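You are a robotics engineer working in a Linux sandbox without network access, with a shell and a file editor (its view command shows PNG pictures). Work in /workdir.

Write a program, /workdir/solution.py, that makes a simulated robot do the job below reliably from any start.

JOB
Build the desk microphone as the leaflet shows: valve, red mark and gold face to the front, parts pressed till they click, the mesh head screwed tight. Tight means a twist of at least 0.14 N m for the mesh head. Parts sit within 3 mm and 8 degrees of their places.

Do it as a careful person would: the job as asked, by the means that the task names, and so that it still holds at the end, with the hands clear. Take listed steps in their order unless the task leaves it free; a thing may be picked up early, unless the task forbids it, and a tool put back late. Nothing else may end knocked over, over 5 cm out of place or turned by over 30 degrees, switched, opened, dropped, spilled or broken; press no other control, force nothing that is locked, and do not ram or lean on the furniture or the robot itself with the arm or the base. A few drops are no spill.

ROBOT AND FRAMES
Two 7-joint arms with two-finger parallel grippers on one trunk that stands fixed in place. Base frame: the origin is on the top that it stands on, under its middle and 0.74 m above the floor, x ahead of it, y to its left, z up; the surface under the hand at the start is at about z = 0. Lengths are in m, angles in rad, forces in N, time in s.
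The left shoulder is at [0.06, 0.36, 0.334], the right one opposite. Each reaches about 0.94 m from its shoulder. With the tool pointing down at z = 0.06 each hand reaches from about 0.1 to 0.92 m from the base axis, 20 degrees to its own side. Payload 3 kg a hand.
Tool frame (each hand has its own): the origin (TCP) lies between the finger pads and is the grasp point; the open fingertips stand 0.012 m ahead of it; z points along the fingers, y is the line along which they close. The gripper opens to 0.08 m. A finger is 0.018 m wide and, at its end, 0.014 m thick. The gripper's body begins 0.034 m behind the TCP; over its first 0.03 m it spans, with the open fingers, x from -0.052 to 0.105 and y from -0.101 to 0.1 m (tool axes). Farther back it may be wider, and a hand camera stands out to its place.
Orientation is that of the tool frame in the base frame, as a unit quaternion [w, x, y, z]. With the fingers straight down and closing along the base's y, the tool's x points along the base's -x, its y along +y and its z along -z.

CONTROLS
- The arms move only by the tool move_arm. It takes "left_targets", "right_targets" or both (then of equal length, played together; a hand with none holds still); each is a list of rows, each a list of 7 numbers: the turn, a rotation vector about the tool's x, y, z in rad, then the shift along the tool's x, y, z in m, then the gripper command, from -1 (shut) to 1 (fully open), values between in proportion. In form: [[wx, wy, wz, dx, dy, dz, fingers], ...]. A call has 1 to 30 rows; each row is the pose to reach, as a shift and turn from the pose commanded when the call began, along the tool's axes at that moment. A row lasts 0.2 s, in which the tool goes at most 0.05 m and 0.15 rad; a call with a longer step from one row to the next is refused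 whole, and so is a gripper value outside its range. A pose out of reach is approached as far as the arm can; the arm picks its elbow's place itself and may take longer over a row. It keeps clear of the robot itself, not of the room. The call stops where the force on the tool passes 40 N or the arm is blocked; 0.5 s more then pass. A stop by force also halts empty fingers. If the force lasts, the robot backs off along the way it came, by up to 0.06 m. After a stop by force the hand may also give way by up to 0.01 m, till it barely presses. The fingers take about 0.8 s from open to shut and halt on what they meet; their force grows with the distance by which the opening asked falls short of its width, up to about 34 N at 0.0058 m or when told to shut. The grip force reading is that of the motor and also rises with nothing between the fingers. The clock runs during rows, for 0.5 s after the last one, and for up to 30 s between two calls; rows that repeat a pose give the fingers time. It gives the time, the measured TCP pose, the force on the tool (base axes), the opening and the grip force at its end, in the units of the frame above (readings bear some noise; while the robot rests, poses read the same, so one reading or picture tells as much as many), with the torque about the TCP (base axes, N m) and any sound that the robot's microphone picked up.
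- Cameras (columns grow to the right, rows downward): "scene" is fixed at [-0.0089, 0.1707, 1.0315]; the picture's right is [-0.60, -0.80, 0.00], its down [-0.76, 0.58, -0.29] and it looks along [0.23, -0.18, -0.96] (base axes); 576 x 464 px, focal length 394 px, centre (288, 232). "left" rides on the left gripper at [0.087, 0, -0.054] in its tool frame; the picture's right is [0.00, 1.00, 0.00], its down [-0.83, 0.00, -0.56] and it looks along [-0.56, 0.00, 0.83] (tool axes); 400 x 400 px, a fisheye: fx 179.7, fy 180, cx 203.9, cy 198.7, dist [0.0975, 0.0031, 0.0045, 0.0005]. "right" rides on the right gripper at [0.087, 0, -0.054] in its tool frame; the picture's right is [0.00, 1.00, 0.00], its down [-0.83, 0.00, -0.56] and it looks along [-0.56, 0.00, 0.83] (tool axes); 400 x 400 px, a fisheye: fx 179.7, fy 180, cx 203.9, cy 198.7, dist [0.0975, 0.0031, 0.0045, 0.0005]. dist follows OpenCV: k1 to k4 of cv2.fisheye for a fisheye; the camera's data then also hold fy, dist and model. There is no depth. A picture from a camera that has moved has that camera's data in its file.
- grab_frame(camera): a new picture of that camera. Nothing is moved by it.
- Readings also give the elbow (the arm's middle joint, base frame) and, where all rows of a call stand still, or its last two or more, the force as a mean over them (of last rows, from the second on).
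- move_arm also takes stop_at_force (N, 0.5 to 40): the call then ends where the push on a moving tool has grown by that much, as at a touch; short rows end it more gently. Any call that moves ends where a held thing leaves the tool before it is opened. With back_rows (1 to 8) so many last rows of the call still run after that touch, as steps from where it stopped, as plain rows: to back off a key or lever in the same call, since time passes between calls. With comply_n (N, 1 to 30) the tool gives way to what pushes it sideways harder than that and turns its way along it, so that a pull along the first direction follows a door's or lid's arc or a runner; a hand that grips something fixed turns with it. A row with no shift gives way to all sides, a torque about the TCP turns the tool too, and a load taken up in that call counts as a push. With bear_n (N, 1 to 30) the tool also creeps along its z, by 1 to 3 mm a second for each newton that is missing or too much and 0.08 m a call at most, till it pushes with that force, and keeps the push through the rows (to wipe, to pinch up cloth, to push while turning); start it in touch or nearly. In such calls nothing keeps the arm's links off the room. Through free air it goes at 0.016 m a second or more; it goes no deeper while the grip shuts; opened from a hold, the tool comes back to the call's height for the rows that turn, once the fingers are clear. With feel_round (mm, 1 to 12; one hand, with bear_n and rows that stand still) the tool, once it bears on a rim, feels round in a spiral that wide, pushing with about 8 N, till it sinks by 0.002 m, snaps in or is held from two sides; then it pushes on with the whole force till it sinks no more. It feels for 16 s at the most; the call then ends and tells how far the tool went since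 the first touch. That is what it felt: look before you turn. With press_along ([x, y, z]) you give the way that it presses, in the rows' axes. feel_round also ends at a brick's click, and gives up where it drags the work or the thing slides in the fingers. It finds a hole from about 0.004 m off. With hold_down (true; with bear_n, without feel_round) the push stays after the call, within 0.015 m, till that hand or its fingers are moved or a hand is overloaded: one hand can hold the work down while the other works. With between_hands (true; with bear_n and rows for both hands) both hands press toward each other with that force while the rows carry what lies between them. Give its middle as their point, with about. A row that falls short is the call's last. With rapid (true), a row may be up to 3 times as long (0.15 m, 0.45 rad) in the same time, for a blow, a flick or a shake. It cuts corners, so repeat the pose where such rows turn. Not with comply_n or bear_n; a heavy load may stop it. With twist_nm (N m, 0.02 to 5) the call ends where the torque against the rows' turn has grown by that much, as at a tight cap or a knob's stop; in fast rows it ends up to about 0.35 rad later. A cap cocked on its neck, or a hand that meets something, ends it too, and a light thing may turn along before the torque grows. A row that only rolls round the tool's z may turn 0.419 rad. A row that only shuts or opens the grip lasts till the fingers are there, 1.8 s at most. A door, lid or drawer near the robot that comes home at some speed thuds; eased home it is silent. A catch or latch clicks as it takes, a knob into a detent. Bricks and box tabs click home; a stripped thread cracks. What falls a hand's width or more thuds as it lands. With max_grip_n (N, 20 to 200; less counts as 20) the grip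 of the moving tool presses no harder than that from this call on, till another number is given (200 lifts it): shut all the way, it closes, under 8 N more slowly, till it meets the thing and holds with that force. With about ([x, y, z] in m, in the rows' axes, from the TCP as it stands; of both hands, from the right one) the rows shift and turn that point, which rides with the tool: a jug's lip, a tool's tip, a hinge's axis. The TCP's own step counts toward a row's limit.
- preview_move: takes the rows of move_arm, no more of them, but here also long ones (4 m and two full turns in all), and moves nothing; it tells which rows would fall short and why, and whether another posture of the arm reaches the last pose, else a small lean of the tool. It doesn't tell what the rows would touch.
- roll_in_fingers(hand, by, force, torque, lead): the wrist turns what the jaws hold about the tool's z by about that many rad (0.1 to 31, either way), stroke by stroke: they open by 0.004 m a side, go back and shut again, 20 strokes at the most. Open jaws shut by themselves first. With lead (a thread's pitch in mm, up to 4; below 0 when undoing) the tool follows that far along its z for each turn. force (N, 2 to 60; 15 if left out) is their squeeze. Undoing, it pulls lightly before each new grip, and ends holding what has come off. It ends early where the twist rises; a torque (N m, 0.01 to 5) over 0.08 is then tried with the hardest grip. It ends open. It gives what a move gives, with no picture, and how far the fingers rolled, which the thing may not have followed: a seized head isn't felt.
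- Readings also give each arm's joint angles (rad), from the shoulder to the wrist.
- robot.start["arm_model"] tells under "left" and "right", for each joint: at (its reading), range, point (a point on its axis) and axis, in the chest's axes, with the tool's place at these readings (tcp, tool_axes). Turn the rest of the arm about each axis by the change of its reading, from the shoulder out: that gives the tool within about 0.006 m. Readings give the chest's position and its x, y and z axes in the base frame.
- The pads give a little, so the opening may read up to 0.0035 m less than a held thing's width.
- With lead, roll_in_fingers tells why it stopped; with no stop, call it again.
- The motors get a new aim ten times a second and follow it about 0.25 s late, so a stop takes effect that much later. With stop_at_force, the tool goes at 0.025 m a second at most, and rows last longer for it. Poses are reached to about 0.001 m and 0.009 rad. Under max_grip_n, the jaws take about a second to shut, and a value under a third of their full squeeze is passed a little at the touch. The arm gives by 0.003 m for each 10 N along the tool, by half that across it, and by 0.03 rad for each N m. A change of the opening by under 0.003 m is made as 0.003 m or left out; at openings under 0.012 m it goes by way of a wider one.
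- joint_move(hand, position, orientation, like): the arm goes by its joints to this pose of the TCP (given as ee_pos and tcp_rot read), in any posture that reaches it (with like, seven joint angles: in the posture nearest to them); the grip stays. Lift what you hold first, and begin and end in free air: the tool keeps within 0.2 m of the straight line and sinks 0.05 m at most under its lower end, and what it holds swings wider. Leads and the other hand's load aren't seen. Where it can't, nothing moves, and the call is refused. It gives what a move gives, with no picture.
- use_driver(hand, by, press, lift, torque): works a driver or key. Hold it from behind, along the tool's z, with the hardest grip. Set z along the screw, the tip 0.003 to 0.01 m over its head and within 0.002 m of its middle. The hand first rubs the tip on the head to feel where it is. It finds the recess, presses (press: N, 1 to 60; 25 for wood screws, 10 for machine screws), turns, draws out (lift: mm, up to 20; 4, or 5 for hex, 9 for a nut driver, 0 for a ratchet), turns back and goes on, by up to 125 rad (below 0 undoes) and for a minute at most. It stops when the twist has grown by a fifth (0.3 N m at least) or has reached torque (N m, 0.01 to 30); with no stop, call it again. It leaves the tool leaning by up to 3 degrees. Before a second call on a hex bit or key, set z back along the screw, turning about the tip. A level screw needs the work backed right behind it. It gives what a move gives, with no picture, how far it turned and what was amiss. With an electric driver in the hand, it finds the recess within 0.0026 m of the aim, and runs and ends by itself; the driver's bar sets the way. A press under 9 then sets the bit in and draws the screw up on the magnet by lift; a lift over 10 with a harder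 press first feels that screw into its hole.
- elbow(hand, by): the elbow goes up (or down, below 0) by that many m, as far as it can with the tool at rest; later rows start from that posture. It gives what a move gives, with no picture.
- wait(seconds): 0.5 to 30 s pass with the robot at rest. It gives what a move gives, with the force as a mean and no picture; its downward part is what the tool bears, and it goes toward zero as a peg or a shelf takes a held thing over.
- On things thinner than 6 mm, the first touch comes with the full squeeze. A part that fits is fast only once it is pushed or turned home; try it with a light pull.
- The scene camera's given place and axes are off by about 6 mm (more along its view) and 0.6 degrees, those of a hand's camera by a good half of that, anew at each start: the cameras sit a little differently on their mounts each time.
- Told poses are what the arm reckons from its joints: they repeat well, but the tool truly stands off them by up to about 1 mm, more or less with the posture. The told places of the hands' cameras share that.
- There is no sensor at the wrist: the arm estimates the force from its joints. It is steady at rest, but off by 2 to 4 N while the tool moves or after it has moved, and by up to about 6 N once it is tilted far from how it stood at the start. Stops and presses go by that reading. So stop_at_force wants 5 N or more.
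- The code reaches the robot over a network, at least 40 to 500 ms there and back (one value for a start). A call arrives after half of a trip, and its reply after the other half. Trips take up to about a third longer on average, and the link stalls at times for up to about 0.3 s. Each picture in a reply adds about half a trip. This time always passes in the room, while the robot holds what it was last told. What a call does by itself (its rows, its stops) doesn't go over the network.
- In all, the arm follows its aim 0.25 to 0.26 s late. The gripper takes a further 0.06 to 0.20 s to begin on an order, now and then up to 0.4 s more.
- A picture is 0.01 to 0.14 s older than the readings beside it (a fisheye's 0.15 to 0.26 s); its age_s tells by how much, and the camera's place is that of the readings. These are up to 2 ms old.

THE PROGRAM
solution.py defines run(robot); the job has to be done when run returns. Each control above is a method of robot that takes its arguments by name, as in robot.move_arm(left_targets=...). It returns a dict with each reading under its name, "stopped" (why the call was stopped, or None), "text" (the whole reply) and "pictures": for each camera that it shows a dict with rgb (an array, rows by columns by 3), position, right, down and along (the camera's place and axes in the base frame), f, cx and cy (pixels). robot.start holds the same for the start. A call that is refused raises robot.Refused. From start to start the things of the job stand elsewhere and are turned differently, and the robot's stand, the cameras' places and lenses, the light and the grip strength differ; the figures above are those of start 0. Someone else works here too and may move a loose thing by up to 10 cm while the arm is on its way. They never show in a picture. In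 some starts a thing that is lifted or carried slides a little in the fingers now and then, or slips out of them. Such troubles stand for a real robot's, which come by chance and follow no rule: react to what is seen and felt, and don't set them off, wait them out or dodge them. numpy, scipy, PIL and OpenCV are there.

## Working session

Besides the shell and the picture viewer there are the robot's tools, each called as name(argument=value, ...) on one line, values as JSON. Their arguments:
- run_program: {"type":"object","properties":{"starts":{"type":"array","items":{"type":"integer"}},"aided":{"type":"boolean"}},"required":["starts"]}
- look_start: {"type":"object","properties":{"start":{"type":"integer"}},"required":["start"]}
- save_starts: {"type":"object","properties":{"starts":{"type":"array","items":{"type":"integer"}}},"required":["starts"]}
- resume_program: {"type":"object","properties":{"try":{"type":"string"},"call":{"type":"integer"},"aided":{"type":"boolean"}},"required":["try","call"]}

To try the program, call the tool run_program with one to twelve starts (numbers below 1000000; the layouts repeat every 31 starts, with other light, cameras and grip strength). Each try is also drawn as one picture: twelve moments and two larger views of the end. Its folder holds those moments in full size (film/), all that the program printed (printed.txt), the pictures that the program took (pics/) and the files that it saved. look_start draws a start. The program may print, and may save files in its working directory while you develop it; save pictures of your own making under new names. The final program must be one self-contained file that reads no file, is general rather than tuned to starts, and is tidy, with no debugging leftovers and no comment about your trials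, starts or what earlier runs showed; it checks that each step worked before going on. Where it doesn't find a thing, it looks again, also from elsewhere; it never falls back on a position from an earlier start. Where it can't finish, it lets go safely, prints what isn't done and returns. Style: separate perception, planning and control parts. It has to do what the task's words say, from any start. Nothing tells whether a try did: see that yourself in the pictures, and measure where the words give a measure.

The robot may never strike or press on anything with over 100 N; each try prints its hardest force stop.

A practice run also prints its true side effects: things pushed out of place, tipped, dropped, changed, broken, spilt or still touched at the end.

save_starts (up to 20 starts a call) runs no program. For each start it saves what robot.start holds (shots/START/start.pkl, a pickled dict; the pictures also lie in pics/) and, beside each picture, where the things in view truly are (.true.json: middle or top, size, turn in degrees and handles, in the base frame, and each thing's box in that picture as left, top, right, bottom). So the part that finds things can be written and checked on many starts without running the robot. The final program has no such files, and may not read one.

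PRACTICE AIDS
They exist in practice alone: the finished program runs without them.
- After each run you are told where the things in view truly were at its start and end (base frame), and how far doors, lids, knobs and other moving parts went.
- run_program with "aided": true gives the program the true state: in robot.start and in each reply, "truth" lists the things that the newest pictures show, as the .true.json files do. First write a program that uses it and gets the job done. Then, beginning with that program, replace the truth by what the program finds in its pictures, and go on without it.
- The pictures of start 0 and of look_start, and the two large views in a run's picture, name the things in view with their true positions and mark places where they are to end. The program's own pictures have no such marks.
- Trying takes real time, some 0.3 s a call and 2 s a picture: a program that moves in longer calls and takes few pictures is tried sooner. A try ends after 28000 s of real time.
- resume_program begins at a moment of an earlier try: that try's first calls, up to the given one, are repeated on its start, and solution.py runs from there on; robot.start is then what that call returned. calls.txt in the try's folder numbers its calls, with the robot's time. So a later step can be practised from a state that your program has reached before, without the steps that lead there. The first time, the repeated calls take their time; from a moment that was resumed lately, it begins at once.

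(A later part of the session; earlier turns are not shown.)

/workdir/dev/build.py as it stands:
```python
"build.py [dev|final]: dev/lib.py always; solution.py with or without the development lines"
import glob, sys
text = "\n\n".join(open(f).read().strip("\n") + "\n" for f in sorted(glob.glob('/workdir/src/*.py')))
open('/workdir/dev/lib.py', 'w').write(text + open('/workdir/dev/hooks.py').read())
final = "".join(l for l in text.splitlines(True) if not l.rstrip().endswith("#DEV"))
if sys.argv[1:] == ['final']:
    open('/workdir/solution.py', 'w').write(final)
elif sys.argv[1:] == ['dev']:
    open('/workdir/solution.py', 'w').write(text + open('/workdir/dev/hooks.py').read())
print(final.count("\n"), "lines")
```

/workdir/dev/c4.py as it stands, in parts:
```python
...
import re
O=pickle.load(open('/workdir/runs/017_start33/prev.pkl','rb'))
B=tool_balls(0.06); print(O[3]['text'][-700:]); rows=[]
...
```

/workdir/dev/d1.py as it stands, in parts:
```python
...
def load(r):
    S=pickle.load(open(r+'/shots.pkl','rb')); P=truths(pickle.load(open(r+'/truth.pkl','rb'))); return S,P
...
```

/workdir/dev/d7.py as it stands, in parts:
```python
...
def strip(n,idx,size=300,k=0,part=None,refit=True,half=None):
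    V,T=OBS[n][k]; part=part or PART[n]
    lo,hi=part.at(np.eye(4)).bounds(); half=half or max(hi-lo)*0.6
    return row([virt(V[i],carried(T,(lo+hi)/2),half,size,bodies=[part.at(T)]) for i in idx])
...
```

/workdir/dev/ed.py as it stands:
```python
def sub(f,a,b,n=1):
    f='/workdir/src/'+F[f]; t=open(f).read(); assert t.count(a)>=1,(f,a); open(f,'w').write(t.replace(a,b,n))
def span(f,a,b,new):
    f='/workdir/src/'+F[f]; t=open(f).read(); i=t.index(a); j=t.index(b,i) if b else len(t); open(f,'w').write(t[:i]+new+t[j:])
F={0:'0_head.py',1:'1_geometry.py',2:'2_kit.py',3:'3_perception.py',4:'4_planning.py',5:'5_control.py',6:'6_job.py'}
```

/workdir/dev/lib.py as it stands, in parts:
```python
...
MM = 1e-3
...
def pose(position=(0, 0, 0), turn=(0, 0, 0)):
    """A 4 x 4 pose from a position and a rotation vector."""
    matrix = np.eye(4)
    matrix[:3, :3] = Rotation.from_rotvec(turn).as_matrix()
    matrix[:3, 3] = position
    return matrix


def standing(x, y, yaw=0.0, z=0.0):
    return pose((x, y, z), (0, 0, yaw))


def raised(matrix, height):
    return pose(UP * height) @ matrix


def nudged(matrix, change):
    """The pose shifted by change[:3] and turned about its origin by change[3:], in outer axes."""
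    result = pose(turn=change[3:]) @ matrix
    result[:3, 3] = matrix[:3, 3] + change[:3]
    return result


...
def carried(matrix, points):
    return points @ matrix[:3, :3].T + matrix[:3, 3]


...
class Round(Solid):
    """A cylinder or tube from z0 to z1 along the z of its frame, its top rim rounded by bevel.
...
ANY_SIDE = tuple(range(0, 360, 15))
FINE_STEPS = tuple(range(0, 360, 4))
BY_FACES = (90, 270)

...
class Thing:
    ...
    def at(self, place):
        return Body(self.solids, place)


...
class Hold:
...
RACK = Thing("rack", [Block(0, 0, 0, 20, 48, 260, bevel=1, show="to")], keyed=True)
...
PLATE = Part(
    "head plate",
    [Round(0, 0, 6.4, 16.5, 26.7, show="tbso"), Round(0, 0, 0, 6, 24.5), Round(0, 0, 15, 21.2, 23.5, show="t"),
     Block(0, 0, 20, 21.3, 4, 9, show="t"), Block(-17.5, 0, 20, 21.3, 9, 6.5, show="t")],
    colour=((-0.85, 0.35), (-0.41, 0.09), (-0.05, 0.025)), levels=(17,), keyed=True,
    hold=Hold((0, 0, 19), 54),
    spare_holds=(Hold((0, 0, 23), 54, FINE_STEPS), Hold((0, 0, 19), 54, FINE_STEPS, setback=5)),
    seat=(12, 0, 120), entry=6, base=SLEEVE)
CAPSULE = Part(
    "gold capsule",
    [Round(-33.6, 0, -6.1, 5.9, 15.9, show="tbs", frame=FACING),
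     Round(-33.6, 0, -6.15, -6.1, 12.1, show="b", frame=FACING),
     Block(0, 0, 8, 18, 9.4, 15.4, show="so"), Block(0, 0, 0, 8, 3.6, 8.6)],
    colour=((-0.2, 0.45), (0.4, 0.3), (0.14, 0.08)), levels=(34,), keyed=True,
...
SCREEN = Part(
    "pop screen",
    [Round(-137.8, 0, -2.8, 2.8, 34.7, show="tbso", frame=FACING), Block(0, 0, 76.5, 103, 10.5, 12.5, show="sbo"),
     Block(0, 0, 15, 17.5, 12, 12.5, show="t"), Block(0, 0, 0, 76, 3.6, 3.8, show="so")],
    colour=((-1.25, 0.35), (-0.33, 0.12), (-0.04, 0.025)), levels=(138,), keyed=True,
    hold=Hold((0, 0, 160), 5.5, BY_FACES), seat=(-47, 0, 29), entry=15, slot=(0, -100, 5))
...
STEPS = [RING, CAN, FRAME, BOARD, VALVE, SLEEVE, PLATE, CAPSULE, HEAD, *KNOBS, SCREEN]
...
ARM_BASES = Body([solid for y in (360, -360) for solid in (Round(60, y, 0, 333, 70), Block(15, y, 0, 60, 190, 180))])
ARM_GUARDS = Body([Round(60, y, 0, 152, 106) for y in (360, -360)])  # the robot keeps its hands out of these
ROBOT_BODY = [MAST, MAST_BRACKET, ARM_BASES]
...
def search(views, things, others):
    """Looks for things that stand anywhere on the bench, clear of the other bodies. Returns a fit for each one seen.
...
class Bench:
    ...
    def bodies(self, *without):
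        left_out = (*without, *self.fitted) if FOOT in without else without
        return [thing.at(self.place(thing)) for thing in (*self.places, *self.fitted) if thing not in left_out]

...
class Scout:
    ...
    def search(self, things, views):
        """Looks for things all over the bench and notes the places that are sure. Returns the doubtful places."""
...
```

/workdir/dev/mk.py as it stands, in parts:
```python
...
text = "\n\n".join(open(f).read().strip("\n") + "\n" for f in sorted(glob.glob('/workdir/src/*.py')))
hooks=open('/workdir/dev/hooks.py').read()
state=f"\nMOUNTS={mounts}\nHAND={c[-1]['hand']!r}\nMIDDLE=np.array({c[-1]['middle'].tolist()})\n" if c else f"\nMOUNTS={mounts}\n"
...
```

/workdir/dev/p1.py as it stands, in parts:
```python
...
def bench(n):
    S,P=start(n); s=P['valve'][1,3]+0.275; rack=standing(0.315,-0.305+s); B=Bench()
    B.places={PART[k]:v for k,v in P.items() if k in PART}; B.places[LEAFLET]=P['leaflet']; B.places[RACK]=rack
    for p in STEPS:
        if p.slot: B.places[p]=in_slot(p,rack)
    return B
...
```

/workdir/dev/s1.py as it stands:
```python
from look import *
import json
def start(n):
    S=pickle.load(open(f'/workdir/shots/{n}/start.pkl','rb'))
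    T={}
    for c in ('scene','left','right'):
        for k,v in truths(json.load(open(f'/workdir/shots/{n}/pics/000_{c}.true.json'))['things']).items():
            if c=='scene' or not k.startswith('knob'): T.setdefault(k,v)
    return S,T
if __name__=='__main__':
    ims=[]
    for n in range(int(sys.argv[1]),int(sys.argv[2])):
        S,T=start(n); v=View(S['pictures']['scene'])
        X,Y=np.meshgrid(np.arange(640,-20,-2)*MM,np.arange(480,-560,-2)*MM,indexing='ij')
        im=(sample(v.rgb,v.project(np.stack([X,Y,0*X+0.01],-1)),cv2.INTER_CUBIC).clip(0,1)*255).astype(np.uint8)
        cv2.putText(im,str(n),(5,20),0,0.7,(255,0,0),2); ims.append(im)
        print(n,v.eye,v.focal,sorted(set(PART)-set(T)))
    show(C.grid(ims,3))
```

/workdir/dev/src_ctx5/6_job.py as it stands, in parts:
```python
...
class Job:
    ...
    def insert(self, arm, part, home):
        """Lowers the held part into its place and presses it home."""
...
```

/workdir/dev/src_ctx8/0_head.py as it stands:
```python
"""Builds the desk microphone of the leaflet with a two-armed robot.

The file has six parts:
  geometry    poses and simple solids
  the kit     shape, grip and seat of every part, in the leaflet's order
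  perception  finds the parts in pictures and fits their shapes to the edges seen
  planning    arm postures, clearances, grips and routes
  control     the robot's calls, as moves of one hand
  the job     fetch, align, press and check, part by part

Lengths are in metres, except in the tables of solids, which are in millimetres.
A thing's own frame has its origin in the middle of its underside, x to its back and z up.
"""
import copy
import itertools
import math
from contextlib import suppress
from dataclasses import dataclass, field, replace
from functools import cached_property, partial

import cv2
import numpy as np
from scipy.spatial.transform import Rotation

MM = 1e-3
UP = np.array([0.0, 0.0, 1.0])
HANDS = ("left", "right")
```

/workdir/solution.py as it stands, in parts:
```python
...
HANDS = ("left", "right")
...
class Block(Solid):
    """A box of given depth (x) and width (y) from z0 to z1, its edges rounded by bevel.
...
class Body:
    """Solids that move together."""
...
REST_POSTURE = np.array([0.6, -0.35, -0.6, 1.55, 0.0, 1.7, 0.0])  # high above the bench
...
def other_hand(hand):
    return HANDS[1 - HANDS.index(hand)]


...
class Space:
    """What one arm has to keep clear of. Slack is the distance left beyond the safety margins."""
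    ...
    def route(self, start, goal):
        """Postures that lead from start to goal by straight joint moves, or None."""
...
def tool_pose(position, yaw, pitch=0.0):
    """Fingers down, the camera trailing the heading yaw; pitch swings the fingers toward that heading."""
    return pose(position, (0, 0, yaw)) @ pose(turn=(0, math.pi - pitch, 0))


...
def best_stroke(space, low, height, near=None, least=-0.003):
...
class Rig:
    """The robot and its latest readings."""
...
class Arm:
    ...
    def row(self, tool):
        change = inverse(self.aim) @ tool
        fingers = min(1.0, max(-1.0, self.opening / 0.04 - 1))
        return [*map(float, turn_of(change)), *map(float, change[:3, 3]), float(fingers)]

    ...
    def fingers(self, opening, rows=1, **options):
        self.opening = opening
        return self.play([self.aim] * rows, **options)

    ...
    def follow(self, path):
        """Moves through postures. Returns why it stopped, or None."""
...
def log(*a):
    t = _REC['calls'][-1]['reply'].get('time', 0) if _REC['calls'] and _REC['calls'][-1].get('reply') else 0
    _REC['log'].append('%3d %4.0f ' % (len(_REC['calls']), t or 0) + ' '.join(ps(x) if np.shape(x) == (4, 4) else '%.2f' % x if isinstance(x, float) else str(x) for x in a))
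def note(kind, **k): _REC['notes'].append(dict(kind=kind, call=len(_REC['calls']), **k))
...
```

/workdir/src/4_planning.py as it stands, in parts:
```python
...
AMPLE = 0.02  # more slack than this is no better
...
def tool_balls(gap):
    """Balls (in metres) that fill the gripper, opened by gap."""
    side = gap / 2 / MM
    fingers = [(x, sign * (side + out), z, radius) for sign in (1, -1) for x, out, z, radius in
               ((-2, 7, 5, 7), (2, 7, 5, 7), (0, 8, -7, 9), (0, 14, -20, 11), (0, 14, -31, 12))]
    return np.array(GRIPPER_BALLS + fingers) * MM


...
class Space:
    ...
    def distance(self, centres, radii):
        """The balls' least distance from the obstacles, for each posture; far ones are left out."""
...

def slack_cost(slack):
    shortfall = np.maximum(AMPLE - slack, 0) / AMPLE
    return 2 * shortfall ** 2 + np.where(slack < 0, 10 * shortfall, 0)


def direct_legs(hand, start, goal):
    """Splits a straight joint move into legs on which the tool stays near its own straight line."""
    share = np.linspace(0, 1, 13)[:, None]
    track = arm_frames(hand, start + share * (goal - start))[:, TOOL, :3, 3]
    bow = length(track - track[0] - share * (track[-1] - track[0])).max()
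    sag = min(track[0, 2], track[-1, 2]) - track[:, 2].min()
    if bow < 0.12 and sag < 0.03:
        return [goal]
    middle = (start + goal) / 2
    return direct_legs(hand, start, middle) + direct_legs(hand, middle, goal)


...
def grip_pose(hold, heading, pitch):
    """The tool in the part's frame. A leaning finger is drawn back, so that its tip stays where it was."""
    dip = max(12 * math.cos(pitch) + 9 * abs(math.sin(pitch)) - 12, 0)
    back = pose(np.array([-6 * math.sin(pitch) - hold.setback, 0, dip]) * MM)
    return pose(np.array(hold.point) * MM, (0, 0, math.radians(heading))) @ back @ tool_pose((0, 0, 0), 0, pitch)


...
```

```bash
cd /workdir/dev && cat mk.py | head -20; cat > /tmp/a.py <<'E'
import sys; sys.path.insert(0,'/workdir/dev')
from exp import *
import re,collections
D=pickle.load(open('/workdir/runs/017_start33/prev.pkl','rb')); print(len(D)); print(D[0]['text'][:420].replace('\n',' | '))
tb=tool_balls(.06); out=[]
for e in D:
    t=e['text']; m=re.search(r'row[s]? (\d+)',t)
    if not m: continue
    k=int(m[1]); 
    if k<2: continue
    T=nudged(e['A'],np.r_[-e['d']*0.01*(k-1.5),0,0,0]); c=carried(T,tb[:,:3])
    if abs(T[1,3])<0.15: continue
    d=(ARM_GUARDS.distance(c)-tb[:,3])*1000; j=d.argmin(); feat=np.abs(tb[:,0]+.041)<1e-4
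    out.append((round(d[j]),tuple(int(x) for x in tb[j]*1000),round(d[~feat].min()),round(T[2,3]*1000)))
out.sort(); print(len(out)); print(*[f'{a}{b[:3]}{c}z{z}' for a,b,c,z in out if b[0]==-41]); print(collections.Counter((o[1][:3],o[0]//4*4) for o in out if o[1][0]!=-41).most_common(25))
E
python /tmp/a.py
```

```text
"mk.py RUN CALL exp.py: solution.py = library + state of RUN at CALL + experiment"
import sys,pickle,glob,numpy as np
run,call,exp=sys.argv[1],int(sys.argv[2]),sys.argv[3]
R=pickle.load(open(f'/workdir/runs/{run}/rec.pkl','rb'))
N=[n for n in R['notes'] if n['call']<=call]
mounts={n['hand']:n['mount'].tolist() for n in N if 'mount' in n}
c=[n for n in N if n['kind']=='centre']
aft=[n for n in N if n['kind']=='after']
text = "\n\n".join(open(f).read().strip("\n") + "\n" for f in sorted(glob.glob('/workdir/src/*.py')))
hooks=open('/workdir/dev/hooks.py').read()
state=f"\nMOUNTS={mounts}\nHAND={c[-1]['hand']!r}\nMIDDLE=np.array({c[-1]['middle'].tolist()})\n" if c else f"\nMOUNTS={mounts}\n"
state+=f"AFTER={ {n['part']:n['place'].tolist() for n in aft} }\n"
open('/workdir/solution.py','w').write(text+state+open(exp).read()+hooks)
182
left hand would fall short: row 1, 2, 3, 4, 5, 6, 7, 8, 9, 10, 11, 12, 13, 14, 15, 16, 17, 18, 19, 20, 21, 22, 23 (row 1: the arm is stretched; short by 0.028 m and 0.052 rad; no clear posture reaches the last pose from here)
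105

[(((88, 0, -58), 0), 7), (((88, 0, -58), -8), 4), (((88, 0, -58), -4), 4), (((9, -90, -46), -8), 3), (((88, 0, -58), 24), 3), (((88, 0, -58), -12), 2), (((7, 88, -92), -12), 2), (((7, -88, -92), -8), 2), (((7, 88, -92), -8), 2), (((2, -37, 5), -8), 2), (((7, -88, -92), -4), 2), (((7, 88, -92), -4), 2), (((9, -90, -46), -4), 2), (((9, -90, -46), 0), 2), (((88, 0, -58), 20), 2), (((9, -90, -46), 36), 2), (((9, -90, -46), 48), 2), (((88, 0, -58), 72), 2), (((9, -90, -46), 80), 2), (((7, 88, -92), -16), 1), (((-9, -90, -46), -12), 1), (((-7, 88, -92), -4), 1), (((0, -77, -76), -4), 1), (((0, 44, -20), 0), 1), (((-2, 37, 5), 0), 1)]
```

```bash
cd /workdir/dev && python build.py >/dev/null && cat > /tmp/e.py <<'E'

def run(robot):
    import re
    rig=Rig(robot)
    def space(h): return Space(h,[Body([Block(300,0,0,190,600,1200)])],rig.arms[other_hand(h)].joints,0.07)
    def go(h,q):
        p=space(h).route(rig.arms[h].joints,q); return p is not None and not rig.arms[h].follow(p)
    for h in HANDS: rig.arms[h].fingers(0.07); go(h,REST_POSTURE)
    a=rig.arms['left']; tb=tool_balls(.07); feat=np.abs(tb[:,0]+.041)<1e-4
    for yaw in (-180,-155,-135):
        T=tool_pose((0.24,-0.36,0.26),math.radians(yaw),0.2); st=best_stroke(space('left'),T,0,a.joints)
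        if st.posture is None or not go('left',st.posture): print('skip',yaw); continue
        for pitch in (0,10,20,30):
            Ts=[tool_pose((0.235-0.004*i,-0.361,0.02),math.radians(yaw),math.radians(pitch)) for i in range(25)]
            t=robot.preview_move(left_targets=[a.row(T) for T in Ts])['text']; m=re.search(r'row[s]? (\d+)',t)
            if not m: print(yaw,pitch,'free'); continue
            T=Ts[int(m[1])-1]; d=(ARM_GUARDS.distance(carried(T,tb[:,:3]))-tb[:,3])*1000
            print(yaw,pitch,'x %.0f feat %.0f rest %.0f'%(T[0,3]*1000,d[feat].min(),d[~feat].min()),t[t.index('('):][:60])
E
python - <<'E'
import glob
text = "\n\n".join(open(f).read().strip("\n") + "\n" for f in sorted(glob.glob('/workdir/src/*.py')))
open('/workdir/solution.py','w').write(text+open('/tmp/e.py').read()+'\ndef log(*a): pass\ndef note(*a,**k): pass\n')
E
```

```text
(no output)
```

run_program(starts=[110], aided=true)

```text
start 110: the program ran to its end; ended at 17 s after 20 calls; force stops 0; side effects: none; picture: runs/059_start110/film.png
truly, at the start (base frame, m): microphone foot middle [0.302, -0.116, 0.025], turned -74.0 degrees; damper ring middle [0.161, -0.071, 0.005], turned -69.0 degrees; green amplifier board middle [0.32, -0.26, 0.036], turned -90.0 degrees; body sleeve middle [0.141, 0.217, 0.035], turned -75.0 degrees; transformer can middle [0.323, 0.009, 0.016], turned -100.0 degrees; microphone frame middle [0.169, -0.272, 0.041], turned -83.0 degrees; glass valve middle [0.315, -0.325, 0.038], turned -90.0 degrees; head plate middle [0.191, -0.361, 0.011], turned -74.0 degrees; gold capsule middle [0.315, -0.38, 0.037], turned -90.0 degrees; mesh head middle [0.107, 0.036, 0.032], turned -127.0 degrees; cream knob middle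 [0.243, 0.032, 0.009], turned -83.0 degrees; cream knob middle [0.187, 0.055, 0.009], turned -103.0 degrees; pop screen middle [0.315, -0.455, 0.091], turned -90.0 degrees; microphone leaflet middle [0.593, 0.051, 0.133], turned -94.0 degrees
truly, at the end (base frame, m): microphone foot middle [0.302, -0.116, 0.025], turned -74.0 degrees; damper ring middle [0.161, -0.071, 0.005], turned -69.0 degrees; green amplifier board middle [0.32, -0.26, 0.036], turned -90.0 degrees; body sleeve middle [0.141, 0.217, 0.035], turned -75.0 degrees; transformer can middle [0.323, 0.009, 0.016], turned -100.0 degrees; microphone frame middle [0.169, -0.272, 0.041], turned -83.0 degrees; glass valve middle [0.315, -0.325, 0.038], turned -90.0 degrees; head plate middle [0.191, -0.361, 0.011], turned -74.0 degrees; gold capsule middle [0.315, -0.38, 0.037], turned -90.0 degrees; mesh head middle [0.107, 0.036, 0.032], turned -127.0 degrees; cream knob middle [0.243, 0.032, 0.009], turned -83.0 degrees; cream knob middle [0.187, 0.055, 0.009], turned -103.0 degrees; pop screen middle [0.315, -0.455, 0.091], turned -90.0 degrees
-180 0 x 211 feat -8 rest 15 (row 7: the arm would meet the robot's body; short by 0.003 
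-180 10 x 207 feat -2 rest 25 (row 8: the arm would meet the other arm; short by 0.004 m a
-180 20 x 191 feat -8 rest 20 (row 12: the arm would meet the robot's body; short by 0.004
-180 30 x 179 feat -9 rest 9 (row 15: the arm would meet the robot's body; short by 0.005
-155 0 x 211 feat -8 rest 6 (row 7: the arm would meet the robot's body; short by 0.004 
-155 10 x 203 feat -8 rest 11 (row 9: the arm would meet the robot's body; short by 0.005 
-155 20 x 195 feat -7 rest 6 (row 11: the arm would meet the robot's body; short by 0.004
-155 30 x 183 feat -9 rest -6 (row 14: the arm would meet the robot's body; short by 0.007
-135 0 x 227 feat 14 rest -7 (row 3: the arm would meet the robot's body; short by 0.004 
-135 10 x 215 feat 8 rest -8 (row 6: the arm would meet the robot's body; short by 0.005 
-135 20 x 207 feat 6 rest -7 (row 8: the arm would meet the robot's body; short by 0.005 
-135 30 x 199 feat 6 rest -5 (row 10: the arm would meet the robot's body; short by 0.004
```

```bash
cd /workdir/dev && python - <<'E'
from ed import *
sub(2,'Round(60, y, 0, 152, 106)','Round(60, y, 0, 152, 103)')
E
python build.py dev; time OMP_NUM_THREADS=1 python p1.py 17 13 4 25;  cat > /tmp/a.py <<'E'
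import sys; sys.path.insert(0,'/workdir/dev')
from p1 import *
def go(n):
    B=bench(n)
    for part in STEPS[:6]: del B.places[part]; B.fitted[part]=pose(np.array(part.seat)*MM)
    S={h:Space(h,B.bodies(PLATE),REST_POSTURE,0.066) for h in HANDS}; P=B.places[PLATE]; P=standing(*P[:2,3]); opts=[]; tb=tool_balls(.066)
    named={'scr':SCREEN.at(B.places[SCREEN]),'cap':CAPSULE.at(B.places[CAPSULE]),'rack':RACK.at(B.places[RACK]),'guard':ARM_GUARDS}; 
    def terms(low):
        c=np.array([carried(raised(low,z),tb[:,:3]) for z in np.linspace(0,.085,6)]); return {k:(b.distance(c)-tb[:,3]).min()*1000 for k,b in named.items()}
    for p in range(10,36,5):
        for hd in range(-180,-130,2):
            for z,off in ((19,0),(19,-5),(23,0),(21,-5),(21,-7)):
                low=P@pose((0,0,z*MM),(0,0,math.radians(hd)))@pose((off*MM,0,0))@grip_pose(Hold((0,0,0),54),0,math.radians(p))
                t=terms(low); s=min(t['scr']-7,t['cap']-3,t['rack']-3,t['guard']-2)
                if s>-5: opts.append((round(s,1),p,hd,z,off,' '.join('%s%.0f'%kv for kv in t.items()),round(best_stroke(S['left'],low,.085,least=-.01).slack*1000)))
    print(*sorted(opts,reverse=True)[:8],sep='\n')
go(17)
E
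python /tmp/a.py | sed 's/np.float64//g'
```

```text
2115 lines
17 plat:l-50 c17 s-1 (park l25 c15 s-1); 13 ; 4 fram:l-55 c8 s1 (park l0 c2 s4); 25 fram:NONE (park l10 c3 s4)
((0.5), 25, -138, 21, -7, 'scr22 cap20 rack5 guard3', 1)
((0.4), 25, -140, 21, -5, 'scr20 cap25 rack4 guard2', 0)
((0.2), 20, -170, 21, -7, 'scr42 cap4 rack8 guard2', 0)
((-0.0), 25, -140, 21, -7, 'scr19 cap23 rack3 guard4', 0)
((-0.2), 20, -168, 21, -7, 'scr40 cap8 rack8 guard2', 0)
((-0.5), 25, -142, 21, -5, 'scr18 cap27 rack2 guard3', -1)
((-0.5), 20, -166, 21, -7, 'scr38 cap12 rack8 guard2', 0)
((-0.7), 25, -140, 19, -5, 'scr20 cap24 rack2 guard2', -1)
real	0m55.172s
user	1m45.533s
sys	0m0.906s
```

```bash
cd /workdir/dev && python - <<'E'
from ed import *
sub(2,'''hold=Hold((0, 0, 19), 54),
    spare_holds=(Hold((0, 0, 23), 54, FINE_STEPS), Hold((0, 0, 19), 54, FINE_STEPS, setback=5)),
''','''hold=Hold((0, 0, 19), 54), spare_holds=(Hold((0, 0, 20), 54, tuple(range(0, 360, 4)), setback=5),),
''')
sub(2,'''FINE_STEPS = tuple(range(0, 360, 4))
''','')
span(4,'def slack_cost','def direct_legs','''def slack_cost(slack):
    return 2 * (np.maximum(AMPLE - slack, 0) / AMPLE) ** 2 + 3 * np.maximum(1 - slack / MM, 0)


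''')
E
python build.py dev; time OMP_NUM_THREADS=1 python p1.py 17 13 15 25
```

```text
2112 lines
17 plat:l-50 c12 s-1 (park l25 c8 s-0); 13 ; 15 ; 25 fram:NONE (park l10 c3 s4)
real	0m51.109s
user	1m38.661s
sys	0m0.994s
```

run_program(starts=[106,109,110,111,112,114,115,118], aided=true)

```text
start 106: the program ran to its end; ended at 1023 s after 768 calls; force stops 0; side effects: none; picture: runs/060_start106/film.png
truly, at the start (base frame, m): microphone foot middle [0.292, -0.04, 0.025], turned -84.0 degrees; damper ring middle [0.163, 0.022, 0.005], turned -69.0 degrees; green amplifier board middle [0.32, -0.21, 0.036], turned -90.0 degrees; body sleeve middle [0.201, 0.278, 0.035], turned -111.0 degrees; transformer can middle [0.349, 0.081, 0.016], turned -116.0 degrees; microphone frame middle [0.191, -0.19, 0.041], turned -66.0 degrees; glass valve middle [0.315, -0.275, 0.038], turned -90.0 degrees; head plate middle [0.185, -0.321, 0.011], turned -125.0 degrees; gold capsule middle [0.315, -0.33, 0.037], turned -90.0 degrees; mesh head middle [0.241, 0.186, 0.032], turned -79.0 degrees; cream knob middle [0.37, 0.153, 0.009], turned -118.0 degrees; cream knob middle [0.234, 0.107, 0.009], turned -118.0 degrees; pop screen middle [0.315, -0.405, 0.091], turned -90.0 degrees; microphone leaflet middle [0.508, 0.089, 0.133], turned -90.0 degrees
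truly, at the end (base frame, m): microphone foot middle [0.292, -0.04, 0.025], turned -84.0 degrees; damper ring middle [0.305, -0.038, 0.033], turned -63.0 degrees; body sleeve middle [0.305, -0.039, 0.091], turned -76.0 degrees; transformer can middle [0.324, 0.018, 0.045], turned -111.0 degrees; microphone frame middle [0.304, -0.039, 0.079], turned -84.0 degrees; head plate middle [0.304, -0.039, 0.131], turned -86.0 degrees; mesh head middle [0.304, -0.039, 0.167], turned -87.0 degrees; cream knob middle [0.247, 0.01, 0.039], turned 173.0 degrees; cream knob middle [0.258, -0.098, 0.039], turned -158.0 degrees; pop screen middle [0.245, -0.045, 0.115], turned -84.0 degrees
Trying again: no longer in its place: body sleeve.
The microphone is built.

start 109: the program ran to its end; ended at 1045 s after 821 calls; force stops 0; side effects: none; picture: runs/060_start109/film.png
truly, at the start (base frame, m): microphone foot middle [0.285, -0.06, 0.025], turned -78.0 degrees; damper ring middle [0.105, -0.012, 0.005], turned -69.0 degrees; green amplifier board middle [0.32, -0.21, 0.036], turned -90.0 degrees; body sleeve middle [0.115, 0.215, 0.035], turned -95.0 degrees; transformer can middle [0.335, 0.086, 0.016], turned -85.0 degrees; microphone frame middle [0.117, -0.197, 0.041], turned -80.0 degrees; glass valve middle [0.315, -0.275, 0.038], turned -90.0 degrees; head plate middle [0.233, -0.323, 0.011], turned -80.0 degrees; gold capsule middle [0.315, -0.33, 0.037], turned -90.0 degrees; mesh head middle [0.107, 0.095, 0.032], turned -94.0 degrees; cream knob middle [0.396, 0.129, 0.009], turned -84.0 degrees; cream knob middle [0.182, 0.207, 0.009], turned -114.0 degrees; pop screen middle [0.315, -0.405, 0.091], turned -90.0 degrees;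 microphone leaflet middle [0.548, 0.014, 0.133], turned -84.0 degrees
truly, at the end (base frame, m): microphone foot middle [0.285, -0.06, 0.025], turned -78.0 degrees; damper ring middle [0.297, -0.058, 0.033], turned -42.0 degrees; body sleeve middle [0.296, -0.058, 0.091], turned -143.0 degrees; transformer can middle [0.311, 0.001, 0.045], turned -88.0 degrees; microphone frame middle [0.297, -0.057, 0.079], turned -78.0 degrees; head plate middle [0.297, -0.057, 0.131], turned -79.0 degrees; mesh head middle [0.297, -0.057, 0.167], turned -52.0 degrees; cream knob middle [0.235, -0.015, 0.039], turned -147.0 degrees; cream knob middle [0.257, -0.121, 0.039], turned -89.0 degrees; pop screen middle [0.239, -0.069, 0.115], turned -78.0 degrees
Trying again: no longer in its place: mesh head.
The microphone is built.

start 110: the program ran to its end; ended at 984 s after 879 calls; force stops 1, the hardest at 40 N; side effects: vm basket is still touched; picture: runs/060_start110/film.png
truly, at the start (base frame, m): microphone foot middle [0.302, -0.116, 0.025], turned -74.0 degrees; damper ring middle [0.161, -0.071, 0.005], turned -69.0 degrees; green amplifier board middle [0.32, -0.26, 0.036], turned -90.0 degrees; body sleeve middle [0.141, 0.217, 0.035], turned -75.0 degrees; transformer can middle [0.323, 0.009, 0.016], turned -100.0 degrees; microphone frame middle [0.169, -0.272, 0.041], turned -83.0 degrees; glass valve middle [0.315, -0.325, 0.038], turned -90.0 degrees; head plate middle [0.191, -0.361, 0.011], turned -74.0 degrees; gold capsule middle [0.315, -0.38, 0.037], turned -90.0 degrees; mesh head middle [0.107, 0.036, 0.032], turned -127.0 degrees; cream knob middle [0.243, 0.032, 0.009], turned -83.0 degrees; cream knob middle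 [0.187, 0.055, 0.009], turned -103.0 degrees; pop screen middle [0.315, -0.455, 0.091], turned -90.0 degrees; microphone leaflet middle [0.593, 0.051, 0.133], turned -94.0 degrees
truly, at the end (base frame, m): microphone foot middle [0.302, -0.116, 0.025], turned -74.0 degrees; damper ring middle [0.314, -0.112, 0.033], turned -53.0 degrees; body sleeve middle [0.313, -0.112, 0.091], turned -119.0 degrees; transformer can middle [0.324, -0.053, 0.045], turned -115.0 degrees; microphone frame middle [0.314, -0.112, 0.079], turned -74.0 degrees; head plate middle [0.314, -0.112, 0.131], turned -73.0 degrees; gold capsule middle [0.314, -0.112, 0.158], turned -74.0 degrees; mesh head middle [0.526, -0.409, 0.653], turned 158.0 degrees; cream knob middle [0.243, 0.032, 0.009], turned -83.0 degrees; cream knob middle [0.187, 0.055, 0.009], turned -103.0 degrees; pop screen middle [0.315, -0.455, 0.091], turned -90.0 degrees
Trying again: the left arm did not get through: the robot refused the move.
Trying again: the left arm did not get through: the robot refused the move.
Trying again: the mesh head does not go over the capsule.
Trying again: the mesh head does not go over the capsule.
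Trying again: the mesh head does not go over the capsule.
Trying again: the mesh head does not go over the capsule.
Trying again: the mesh head does not go over the capsule.
Stopped: the mesh head does not go over the capsule. Not done: fit the mesh head, screw the mesh head tight, fit the left knob, fit the right knob, fit the pop screen.
Trying again: the mesh head does not go in.
Trying again: the mesh head does not go in.

start 111: the program ran to its end; ended at 964 s after 817 calls; force stops 0; side effects: none; picture: runs/060_start111/film.png
truly, at the start (base frame, m): microphone foot middle [0.296, -0.011, 0.025], turned -68.0 degrees; damper ring middle [0.138, 0.115, 0.005], turned -98.0 degrees; green amplifier board middle [0.32, -0.16, 0.036], turned -90.0 degrees; body sleeve middle [0.308, 0.333, 0.035], turned -100.0 degrees; transformer can middle [0.391, 0.133, 0.016], turned -78.0 degrees; microphone frame middle [0.131, -0.134, 0.041], turned -126.0 degrees; glass valve middle [0.315, -0.225, 0.038], turned -90.0 degrees; head plate middle [0.133, -0.249, 0.011], turned -105.0 degrees; gold capsule middle [0.315, -0.28, 0.037], turned -90.0 degrees; mesh head middle [0.149, 0.213, 0.032], turned -122.0 degrees; cream knob middle [0.389, 0.194, 0.009], turned -127.0 degrees; cream knob middle [0.188, 0.297, 0.009], turned -89.0 degrees; pop screen middle [0.315, -0.355, 0.091], turned -90.0 degrees; microphone leaflet middle [0.56, 0.038, 0.133], turned -95.0 degrees
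truly, at the end (base frame, m): microphone foot middle [0.296, -0.011, 0.025], turned -68.0 degrees; damper ring middle [0.307, -0.006, 0.033], turned -106.0 degrees; body sleeve middle [0.308, -0.007, 0.091], turned -4.0 degrees; transformer can middle [0.312, 0.053, 0.045], turned -87.0 degrees; microphone frame middle [0.307, -0.006, 0.079], turned -68.0 degrees; head plate middle [0.307, -0.006, 0.131], turned -70.0 degrees; mesh head middle [0.307, -0.006, 0.167], turned -141.0 degrees; cream knob middle [0.239, 0.024, 0.039], turned -120.0 degrees; cream knob middle [0.279, -0.076, 0.039], turned 173.0 degrees; pop screen middle [0.253, -0.028, 0.115], turned -68.0 degrees
The microphone is built.

start 112: the program ran to its end; ended at 1247 s after 754 calls; force stops 0; side effects: none; picture: runs/060_start112/film.png
truly, at the start (base frame, m): microphone foot middle [0.302, -0.034, 0.025], turned -91.0 degrees; damper ring middle [0.171, -0.014, 0.005], turned -122.0 degrees; green amplifier board middle [0.32, -0.21, 0.036], turned -90.0 degrees; body sleeve middle [0.101, 0.136, 0.035], turned -127.0 degrees; transformer can middle [0.332, 0.115, 0.016], turned -92.0 degrees; microphone frame middle [0.206, -0.208, 0.041], turned -79.0 degrees; glass valve middle [0.315, -0.275, 0.038], turned -90.0 degrees; head plate middle [0.109, -0.211, 0.011], turned -61.0 degrees; gold capsule middle [0.315, -0.33, 0.037], turned -90.0 degrees; mesh head middle [0.238, 0.178, 0.032], turned -94.0 degrees; cream knob middle [0.375, 0.16, 0.009], turned -119.0 degrees; cream knob middle [0.353, 0.226, 0.009], turned -99.0 degrees; pop screen middle [0.315, -0.405, 0.091], turned -90.0 degrees; microphone leaflet middle [0.568, 0.134, 0.133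], turned -89.0 degrees
truly, at the end (base frame, m): microphone foot middle [0.302, -0.034, 0.025], turned -91.0 degrees; damper ring middle [0.314, -0.034, 0.033], turned -107.0 degrees; body sleeve middle [0.314, -0.034, 0.091], turned -132.0 degrees; transformer can middle [0.341, 0.02, 0.045], turned -93.0 degrees; microphone frame middle [0.314, -0.034, 0.079], turned -91.0 degrees; head plate middle [0.314, -0.034, 0.131], turned -92.0 degrees; mesh head middle [0.314, -0.034, 0.167], turned -105.0 degrees; cream knob middle [0.262, -0.088, 0.039], turned -150.0 degrees; cream knob middle [0.263, 0.02, 0.039], turned -92.0 degrees; pop screen middle [0.255, -0.034, 0.115], turned -91.0 degrees
Trying again: no longer in its place: left knob.
The microphone is built.

start 114: the program ran to its end; ended at 985 s after 814 calls; force stops 0; side effects: none; picture: runs/060_start114/film.png
truly, at the start (base frame, m): microphone foot middle [0.219, -0.074, 0.025], turned -99.0 degrees; damper ring middle [0.24, 0.057, 0.005], turned -90.0 degrees; green amplifier board middle [0.32, -0.21, 0.036], turned -90.0 degrees; body sleeve middle [0.102, 0.19, 0.035], turned -105.0 degrees; transformer can middle [0.361, 0.052, 0.016], turned -115.0 degrees; microphone frame middle [0.194, -0.212, 0.041], turned -56.0 degrees; glass valve middle [0.315, -0.275, 0.038], turned -90.0 degrees; head plate middle [0.234, -0.325, 0.011], turned -62.0 degrees; gold capsule middle [0.315, -0.33, 0.037], turned -90.0 degrees; mesh head middle [0.201, 0.185, 0.032], turned -79.0 degrees; cream knob middle [0.309, 0.051, 0.009], turned -106.0 degrees; cream knob middle [0.272, 0.163, 0.009], turned -125.0 degrees; pop screen middle [0.315, -0.405, 0.091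], turned -90.0 degrees; microphone leaflet middle [0.548, -0.016, 0.133], turned -103.0 degrees
truly, at the end (base frame, m): microphone foot middle [0.219, -0.074, 0.025], turned -99.0 degrees; damper ring middle [0.23, -0.076, 0.033], turned -98.0 degrees; body sleeve middle [0.23, -0.076, 0.091], turned -24.0 degrees; transformer can middle [0.264, -0.026, 0.045], turned -108.0 degrees; microphone frame middle [0.23, -0.076, 0.079], turned -98.0 degrees; head plate middle [0.23, -0.076, 0.131], turned -99.0 degrees; mesh head middle [0.23, -0.076, 0.167], turned -101.0 degrees; cream knob middle [0.171, -0.122, 0.039], turned 171.0 degrees; cream knob middle [0.187, -0.015, 0.039], turned -132.0 degrees; pop screen middle [0.172, -0.067, 0.115], turned -99.0 degrees
The microphone is built.

start 115: the program ran to its end; ended at 1022 s after 866 calls; force stops 0; side effects: none; picture: runs/060_start115/film.png
truly, at the start (base frame, m): microphone foot middle [0.302, -0.056, 0.025], turned -94.0 degrees; damper ring middle [0.138, -0.026, 0.005], turned -121.0 degrees; green amplifier board middle [0.32, -0.21, 0.036], turned -90.0 degrees; body sleeve middle [0.202, 0.293, 0.035], turned -115.0 degrees; transformer can middle [0.416, 0.052, 0.016], turned -104.0 degrees; microphone frame middle [0.118, -0.185, 0.041], turned -118.0 degrees; glass valve middle [0.315, -0.275, 0.038], turned -90.0 degrees; head plate middle [0.195, -0.286, 0.011], turned -110.0 degrees; gold capsule middle [0.315, -0.33, 0.037], turned -90.0 degrees; mesh head middle [0.179, 0.201, 0.032], turned -72.0 degrees; cream knob middle [0.322, 0.069, 0.009], turned -101.0 degrees; cream knob middle [0.356, 0.243, 0.009], turned -110.0 degrees; pop screen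 middle [0.315, -0.405, 0.091], turned -90.0 degrees; microphone leaflet middle [0.584, 0.027, 0.133], turned -88.0 degrees
truly, at the end (base frame, m): microphone foot middle [0.302, -0.056, 0.025], turned -94.0 degrees; damper ring middle [0.314, -0.056, 0.033], turned -110.0 degrees; body sleeve middle [0.315, -0.057, 0.091], turned -120.0 degrees; transformer can middle [0.344, -0.005, 0.045], turned -94.0 degrees; microphone frame middle [0.314, -0.057, 0.079], turned -94.0 degrees; head plate middle [0.314, -0.057, 0.131], turned -95.0 degrees; mesh head middle [0.314, -0.057, 0.167], turned -92.0 degrees; cream knob middle [0.259, -0.107, 0.039], turned 135.0 degrees; cream knob middle [0.266, 0.001, 0.039], turned -116.0 degrees; pop screen middle [0.255, -0.053, 0.115], turned -94.0 degrees
The microphone is built.

start 118: the program ran to its end; ended at 1408 s after 1405 calls; force stops 1, the hardest at 40 N; side effects: vm sleeve is still touched; picture: runs/060_start118/film.png
truly, at the start (base frame, m): microphone foot middle [0.265, -0.094, 0.025], turned -84.0 degrees; damper ring middle [0.093, -0.064, 0.005], turned -88.0 degrees; green amplifier board middle [0.32, -0.26, 0.036], turned -90.0 degrees; body sleeve middle [0.173, 0.254, 0.035], turned -122.0 degrees; transformer can middle [0.432, -0.089, 0.016], turned -79.0 degrees; microphone frame middle [0.098, -0.224, 0.041], turned -108.0 degrees; glass valve middle [0.315, -0.325, 0.038], turned -90.0 degrees; head plate middle [0.197, -0.348, 0.011], turned -92.0 degrees; gold capsule middle [0.315, -0.38, 0.037], turned -90.0 degrees; mesh head middle [0.114, 0.048, 0.032], turned -95.0 degrees; cream knob middle [0.295, 0.06, 0.009], turned -98.0 degrees; cream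 knob middle [0.244, 0.19, 0.009], turned -72.0 degrees; pop screen middle [0.315, -0.455, 0.091], turned -90.0 degrees; microphone leaflet middle [0.589, -0.058, 0.133], turned -95.0 degrees
truly, at the end (base frame, m): microphone foot middle [0.261, -0.087, 0.025], turned -83.0 degrees; damper ring middle [0.273, -0.085, 0.033], turned -66.0 degrees; green amplifier board middle [0.282, -0.085, 0.089], turned -83.0 degrees; body sleeve middle [0.516, -0.402, 0.621], turned 80.0 degrees; transformer can middle [0.292, -0.029, 0.045], turned -53.0 degrees; microphone frame middle [0.273, -0.086, 0.079], turned -83.0 degrees; glass valve middle [0.261, -0.087, 0.085], turned -38.0 degrees; head plate middle [0.197, -0.348, 0.011], turned -92.0 degrees; gold capsule middle [0.315, -0.38, 0.037], turned -90.0 degrees; mesh head middle [0.114, 0.048, 0.032], turned -95.0 degrees; cream knob middle [0.295, 0.06, 0.009], turned -98.0 degrees; cream knob middle [0.244, 0.19, 0.009], turned -72.0 degrees; pop screen middle [0.315, -0.455, 0.091], turned -90.0 degrees
Trying again: the transformer can slipped out of the fingers.
Trying again: the body sleeve does not go in.
Trying again: the body sleeve does not go in.
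Trying again: the body sleeve does not go in.
Trying again: the body sleeve does not go in.
Trying again: the body sleeve does not go in.
Stopped: the body sleeve does not go in. Not done: fit the body sleeve, fit the head plate, fit the gold capsule, fit the mesh head, screw the mesh head tight, fit the left knob, fit the right knob, fit the pop screen.
Trying again: the body sleeve does not go in.
Trying again: the body sleeve does not go in.
```

```bash
cd /workdir && sed -i 's/| axis|mark|heard/| mark |heard/' dev/S && dev/S 060 110 | grep -v "strokes" | awk '!(/does not go/ && c[$0~/sleeve/]++>1)'; dev/L 060_start110 170 | sed -n '/fit the head plate/,$p' | grep -v "TRUE SLIDE\|redness" | head -75
```

```text
== 060_start106 768 1023 real 1577 s, cpu 59 s
253 0 TROUBLE no longer in its place: body sleeve
647 0 mark [0. 0. 0.] [0. 0. -3.]
705 0 REFUSED joint_move it found no way there; nothing moved
== 060_start109 821 1045 real 1742 s, cpu 49 s
407 0 TROUBLE no longer in its place: mesh head
683 0 mark [0. 0. 0.] [0. 0. -0.2]
739 0 REFUSED joint_move it found no way there; nothing moved
== 060_start110 879 984 real 1593 s, cpu 77 s
315 0 REFUSED joint_move it found no way there; nothing moved
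319 0 REFUSED joint_move it found no way there; nothing moved
319 0 TROUBLE the left arm did not get through: the robot refused the move
321 0 REFUSED joint_move it found no way there; nothing moved
325 0 REFUSED joint_move it found no way there; nothing moved
325 0 TROUBLE the left arm did not get through: the robot refused the move
470 602 TROUBLE the mesh head does not go over the capsule
483 614 TROUBLE the mesh head does not go over the capsule
SLIDES; 460 head [-15.    0.5  11.1] t29; 464 head [-10.2  -0.1  -1.5] t26; 473 head [-10.1   0.2  -1.2] t25; 477 head [-10.3  -0.1  -1.3] t24; 486 head [-9.3  0.3 -2.8] t22; 490 head [-8.8  0.3 -2.9] t22; 499 head [-8.9  0.3 -2.6] t20; 503 head [-8.6  0.2 -3.4] t20; 512 head [-8.3  0.4 -2.3] t19; 515 head [-8.1  0.2 -2.5] t19; 524 head [-7.8  0.2 -2.8] t17; 528 head [-7.8 -0.  -2.4] t17; 536 head [-7.9  0.5 -2.1] t17; 653 head [-7.5  0.9 -3. ] t15; 767 head [-6.9  0.2 -2.4] t13
== 060_start111 817 964 real 1566 s, cpu 51 s
626 0 mark [-0. 0. 0.] [0. 0. -1.9]
682 0 REFUSED joint_move it found no way there; nothing moved
687 0 REFUSED joint_move it found no way there; nothing moved
== 060_start112 754 1246 real 1959 s, cpu 59 s
623 0 mark [0. -0. 0.] [0. 0. -0.1]
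635 1054 TROUBLE no longer in its place: left knob
SLIDES; 272 sleeve [ 1.9 -0.5  1.3] t0; 276 sleeve [ 1.9 -0.5  1. ] t0
== 060_start114 814 985 real 1608 s, cpu 54 s
693 0 mark [0. 0. 0.] [0. 0. -0.6]
== 060_start115 866 1022 real 1743 s, cpu 53 s
745 0 mark [0. -0. 0.] [0. 0. -0.3]
== 060_start118 1405 1408 real 2591 s, cpu 41 s
137 187 TROUBLE the transformer can slipped out of the fingers
488 552 ~ move_arm heard: pop stop: stopped in row 4 (right hand): the force on the tool changed by as much as
499 564 TROUBLE the body sleeve does not go in
628 681 TROUBLE the body sleeve does not go in
SLIDES; 369 sleeve [ 2.7 -0.8 19.6] t0; 373 sleeve [ 1.8 -0.2 19.8] t3; 502 sleeve [ 2.8 -0.3 19.1] t1; 505 sleeve [ 2.8 -0.4 19.4] t1; 631 sleeve [ 2.6 -0.6 18.7] t1; 634 sleeve [ 2.4 -0.7 19.1] t1; 751 sleeve [ 2.9 -0.4 19.1] t1; 755 sleeve [ 2.5 -0.5 18.8] t1; 878 sleeve [ 2.3 -0.1 18.8] t0; 881 sleeve [ 2.3 -0.8 18.1] t0; 1000 sleeve [ 2.3 -0.6 19.3] t1; 1003 sleeve [ 2.3 -0.7 19.2] t1; 1112 sleeve [ 2.1 -0.1 19.2] t1; 1211 sleeve [ 3.2 -0.3 19.3] t0; 1308 sleeve [ 3.6  0.4 19. ] t0
311 0 ----- fit the head plate
311 0 plan head plate left cost 4.97 pitch 25 [0.9 0.8 0.5 1.6 0. 0.6 -1.3] slack 1
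315 0 REFUSED joint_move it found no way there; nothing moved
319 0 REFUSED joint_move it found no way there; nothing moved
319 0 TROUBLE the left arm did not get through: the robot refused the move
319 0 plan head plate left cost 12.15 pitch -50 [0.9 0.9 0.5 1.5 0.8 0.8 1.1] slack -1
321 0 REFUSED joint_move it found no way there; nothing moved
325 0 REFUSED joint_move it found no way there; nothing moved
325 0 TROUBLE the left arm did not get through: the robot refused the move
325 0 plan head plate left cost 10.48 pitch 20 [0.9 0.9 0.5 1.4 -0.1 0.9 -1.6] slack -1
331 0 check head plate [191.7 -360.4 0.] [0. 0. 16.] 0.85 96
335 0 check head plate [190.6 -360.5 0.] [0. 0. 15.9] 0.73 122
335 0 at grip [0.9 -0.1 -0.2] [0.1 -0.3 -0.1]
337 452 gripped gap 52.9 31.70 [-0.7, 3.6, 0.2]
346 0 held [0.4 -0.4 -0.2] [0. -0.3 0.] 0.73 101 slid [1.3 -0.3 -0.8] [-0. -0.3 0.] 0.78
348 467 ~ move_arm STOP 8 (left hand): 
348 467 touch -0.1 [0.7, 1.8, 1.6] [0.934 0.532]
350 469 plan head plate right cost 2.83 pitch -10 [0.9 0.6 0.2 1.9 -0. 0.9 0.5] slack 5
357 0 check head plate [339.4 180.5 0.] [-0. 0. 16.5] 0.78 100
361 0 check head plate [339.6 180.4 0.] [-0. 0. 16.3] 0.56 145
361 0 at grip [-0.3 -0.5 -0.2] [-0.1 -0. -0.9]
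362 493 gripped gap 52.9 31.50 [-0.6, -0.2, 1.2]
369 0 held [-0.9 0.2 1.5] [0. -0.1 0.] 0.72 125 slid [-1.5 0.2 2.] [0. -0.8 0.] 0.73
369 0 check foot [302. -115.5 0.] [0. 0. 15.8] 0.88 91
369 0 base body sleeve [-0.7 0.3 0.] [0. 0. 0.] 0.74 81
373 0 held [-0.8 0.1 1.] [-0. 0. 0.] 0.68 124 slid [-1.7 0.2 1.7] [-0. -0.8 0.] 0.72
373 0 check foot [302.2 -115.1 0.] [0. 0. 15.8] 0.87 98
373 0 base body sleeve [-0.6 0.4 0.] [0. 0. 0.] 0.75 59
375 505 before [0.4 -0.3 -0.] [0. 0.2 -0.3]
377 508 ~ move_arm STOP 8 (right hand): 
377 508 touch 0.2 [3.1, 0.5, 1.1] [0.121 -0.367]
385 514 ~ move_arm heard: snap
385 514 press 0.1:2,-1,6 0.0:2,-2,9 0.0:1,-2,12 -0.1:0,-3,15 -0.1:-0,-1,17 -0.1:-1,-2,20 0.0:-1,-2,20 -1.1:-2,-5,21
390 0 after [0.5 -0.1 -2.4] [0. 0. -0.2] 0.79 91
390 0 ----- fit the gold capsule
390 0 plan gold capsule left cost 2.57 pitch 20 [1.1 0.9 0.2 1.5 0. 0.5 -0.4] slack 2
396 0 face [316.7 -379.2 12.] [0. 0. -0.2] 0.52 40 [446.768 -343.973 199.123]
400 0 racked [316.1 -379.2 12.] [-0. -0. -0.2] 0.63 48
404 0 racked [315.7 -379.3 12.] [-0. -0. -0.2] 0.70 58
404 0 at grip [-0.2 0.9 -0.1] [0.2 0.2 0.1]
406 538 gripped gap 11.6 31.60 [0.0, 2.2, 0.3]
413 0 held [-0. 0.2 -0.3] [-0. 0. 0.] 0.32 42 slid [-2.1 0.4 0.4] [-0. 5.7 0.] 0.48
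413 0 check foot [303.1 -115.3 0.] [0. 0. 15.5] 0.89 68
413 0 base head plate [-0.3 0.9 0.] [0. 0. 0.] 0.74 83
416 0 held [-0.5 0.2 -0.2] [-0. -0. 0.] 0.31 40 slid [-1.3 0.4 0.6] [-0. -5.7 0.] 0.55
416 0 check foot [302.9 -115. 0.] [0. 0. 15.6] 0.93 66
416 0 base head plate [-0.4 0.8 0.] [0. 0. 0.] 0.72 75
417 549 before [-0.3 0.3 0.2] [-0.1 0.1 -0.1]
419 551 ~ move_arm STOP 4 (left hand): 
419 551 touch 4.6 [0.9, 1.6, -0.1] [0.191 -0.509]
421 553 borne 1.9 [1.0, 2.8, 0.9] [0.191 -0.409]
435 563 ~ move_arm heard: snap
435 563 press 1.0:-1,3,2 0.9:-1,3,4 0.9:-2,3,6 0.8:-2,4,8 0.8:-2,2,10 0.8:-2,2,10 0.8:-3,3,12 0.7:-0,3,13 0.7:-0,3,15 0.7:-0,3,15 0.7:-0,4,17 0.6:-1,4,19 -0.4:-2,3,18
440 0 after [0.7 -0.4 -0.7] [0. 0. -0.3] 0.67 56
440 0 ----- fit the mesh head
440 0 plan mesh head right cost 1.97 pitch -20 [1. 0.2 0.4 2.5 0.1 0.8 0.3] slack 5
447 0 check mesh head [106.4 34.8 0.] [0. 0. 0.] 0.58 92
451 0 check mesh head [106.8 35.3 0.] [0. 0. 0.] 0.65 126
451 0 at grip [0.7 0.2 0.9] [0. -0. 0.1]
453 586 gripped gap 52.6 32.40 [-0.8, 0.8, 1.4]
460 0 held [-1.9 0. -0.4] [-0. -0.2 -0.] 0.28 119 slid [-1.9 -0. 1.5] [0. -5.3 0.] 0.38
460 0 check foot [301.9 -115.4 0.] [0. 0. 15.7] 0.92 61
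460 0 base head plate [0.3 0.2 0.] [0. 0. 0.] 0.45 25
462 595 ~ move_arm STOP 2 (right hand): the force on the tool passed its limit at 40 N (the reading
464 0 held [-1.3 0.2 0.1] [-0. -0.1 -0.] 0.28 120 slid [-4.2 -0.1 1.] [0. 0.7 0.] 0.37
464 0 check foot [302. -115.5 0.] [0. 0. 15.8] 0.92 69
464 0 base head plate [0.2 -0. 0.] [0. 0. 0.] 0.50 28
466 598 before [-0. -0.2 -5.1] [0.4 -0.5 0.1]
467 599 ~ move_arm STOP 3 (right hand): 
467 599 cap stop 49.1 [-1.5, 2.8, 4.6]
468 600 ~ move_arm STOP 3 (right hand): 
468 600 cap stop 49.1 [-1.3, 2.4, 4.6]
469 601 ~ move_arm STOP 3 (right hand): 
469 601 cap stop 49.1 [-0.7, -0.4, 3.0]
470 602 TROUBLE the mesh head does not go over the capsule
```

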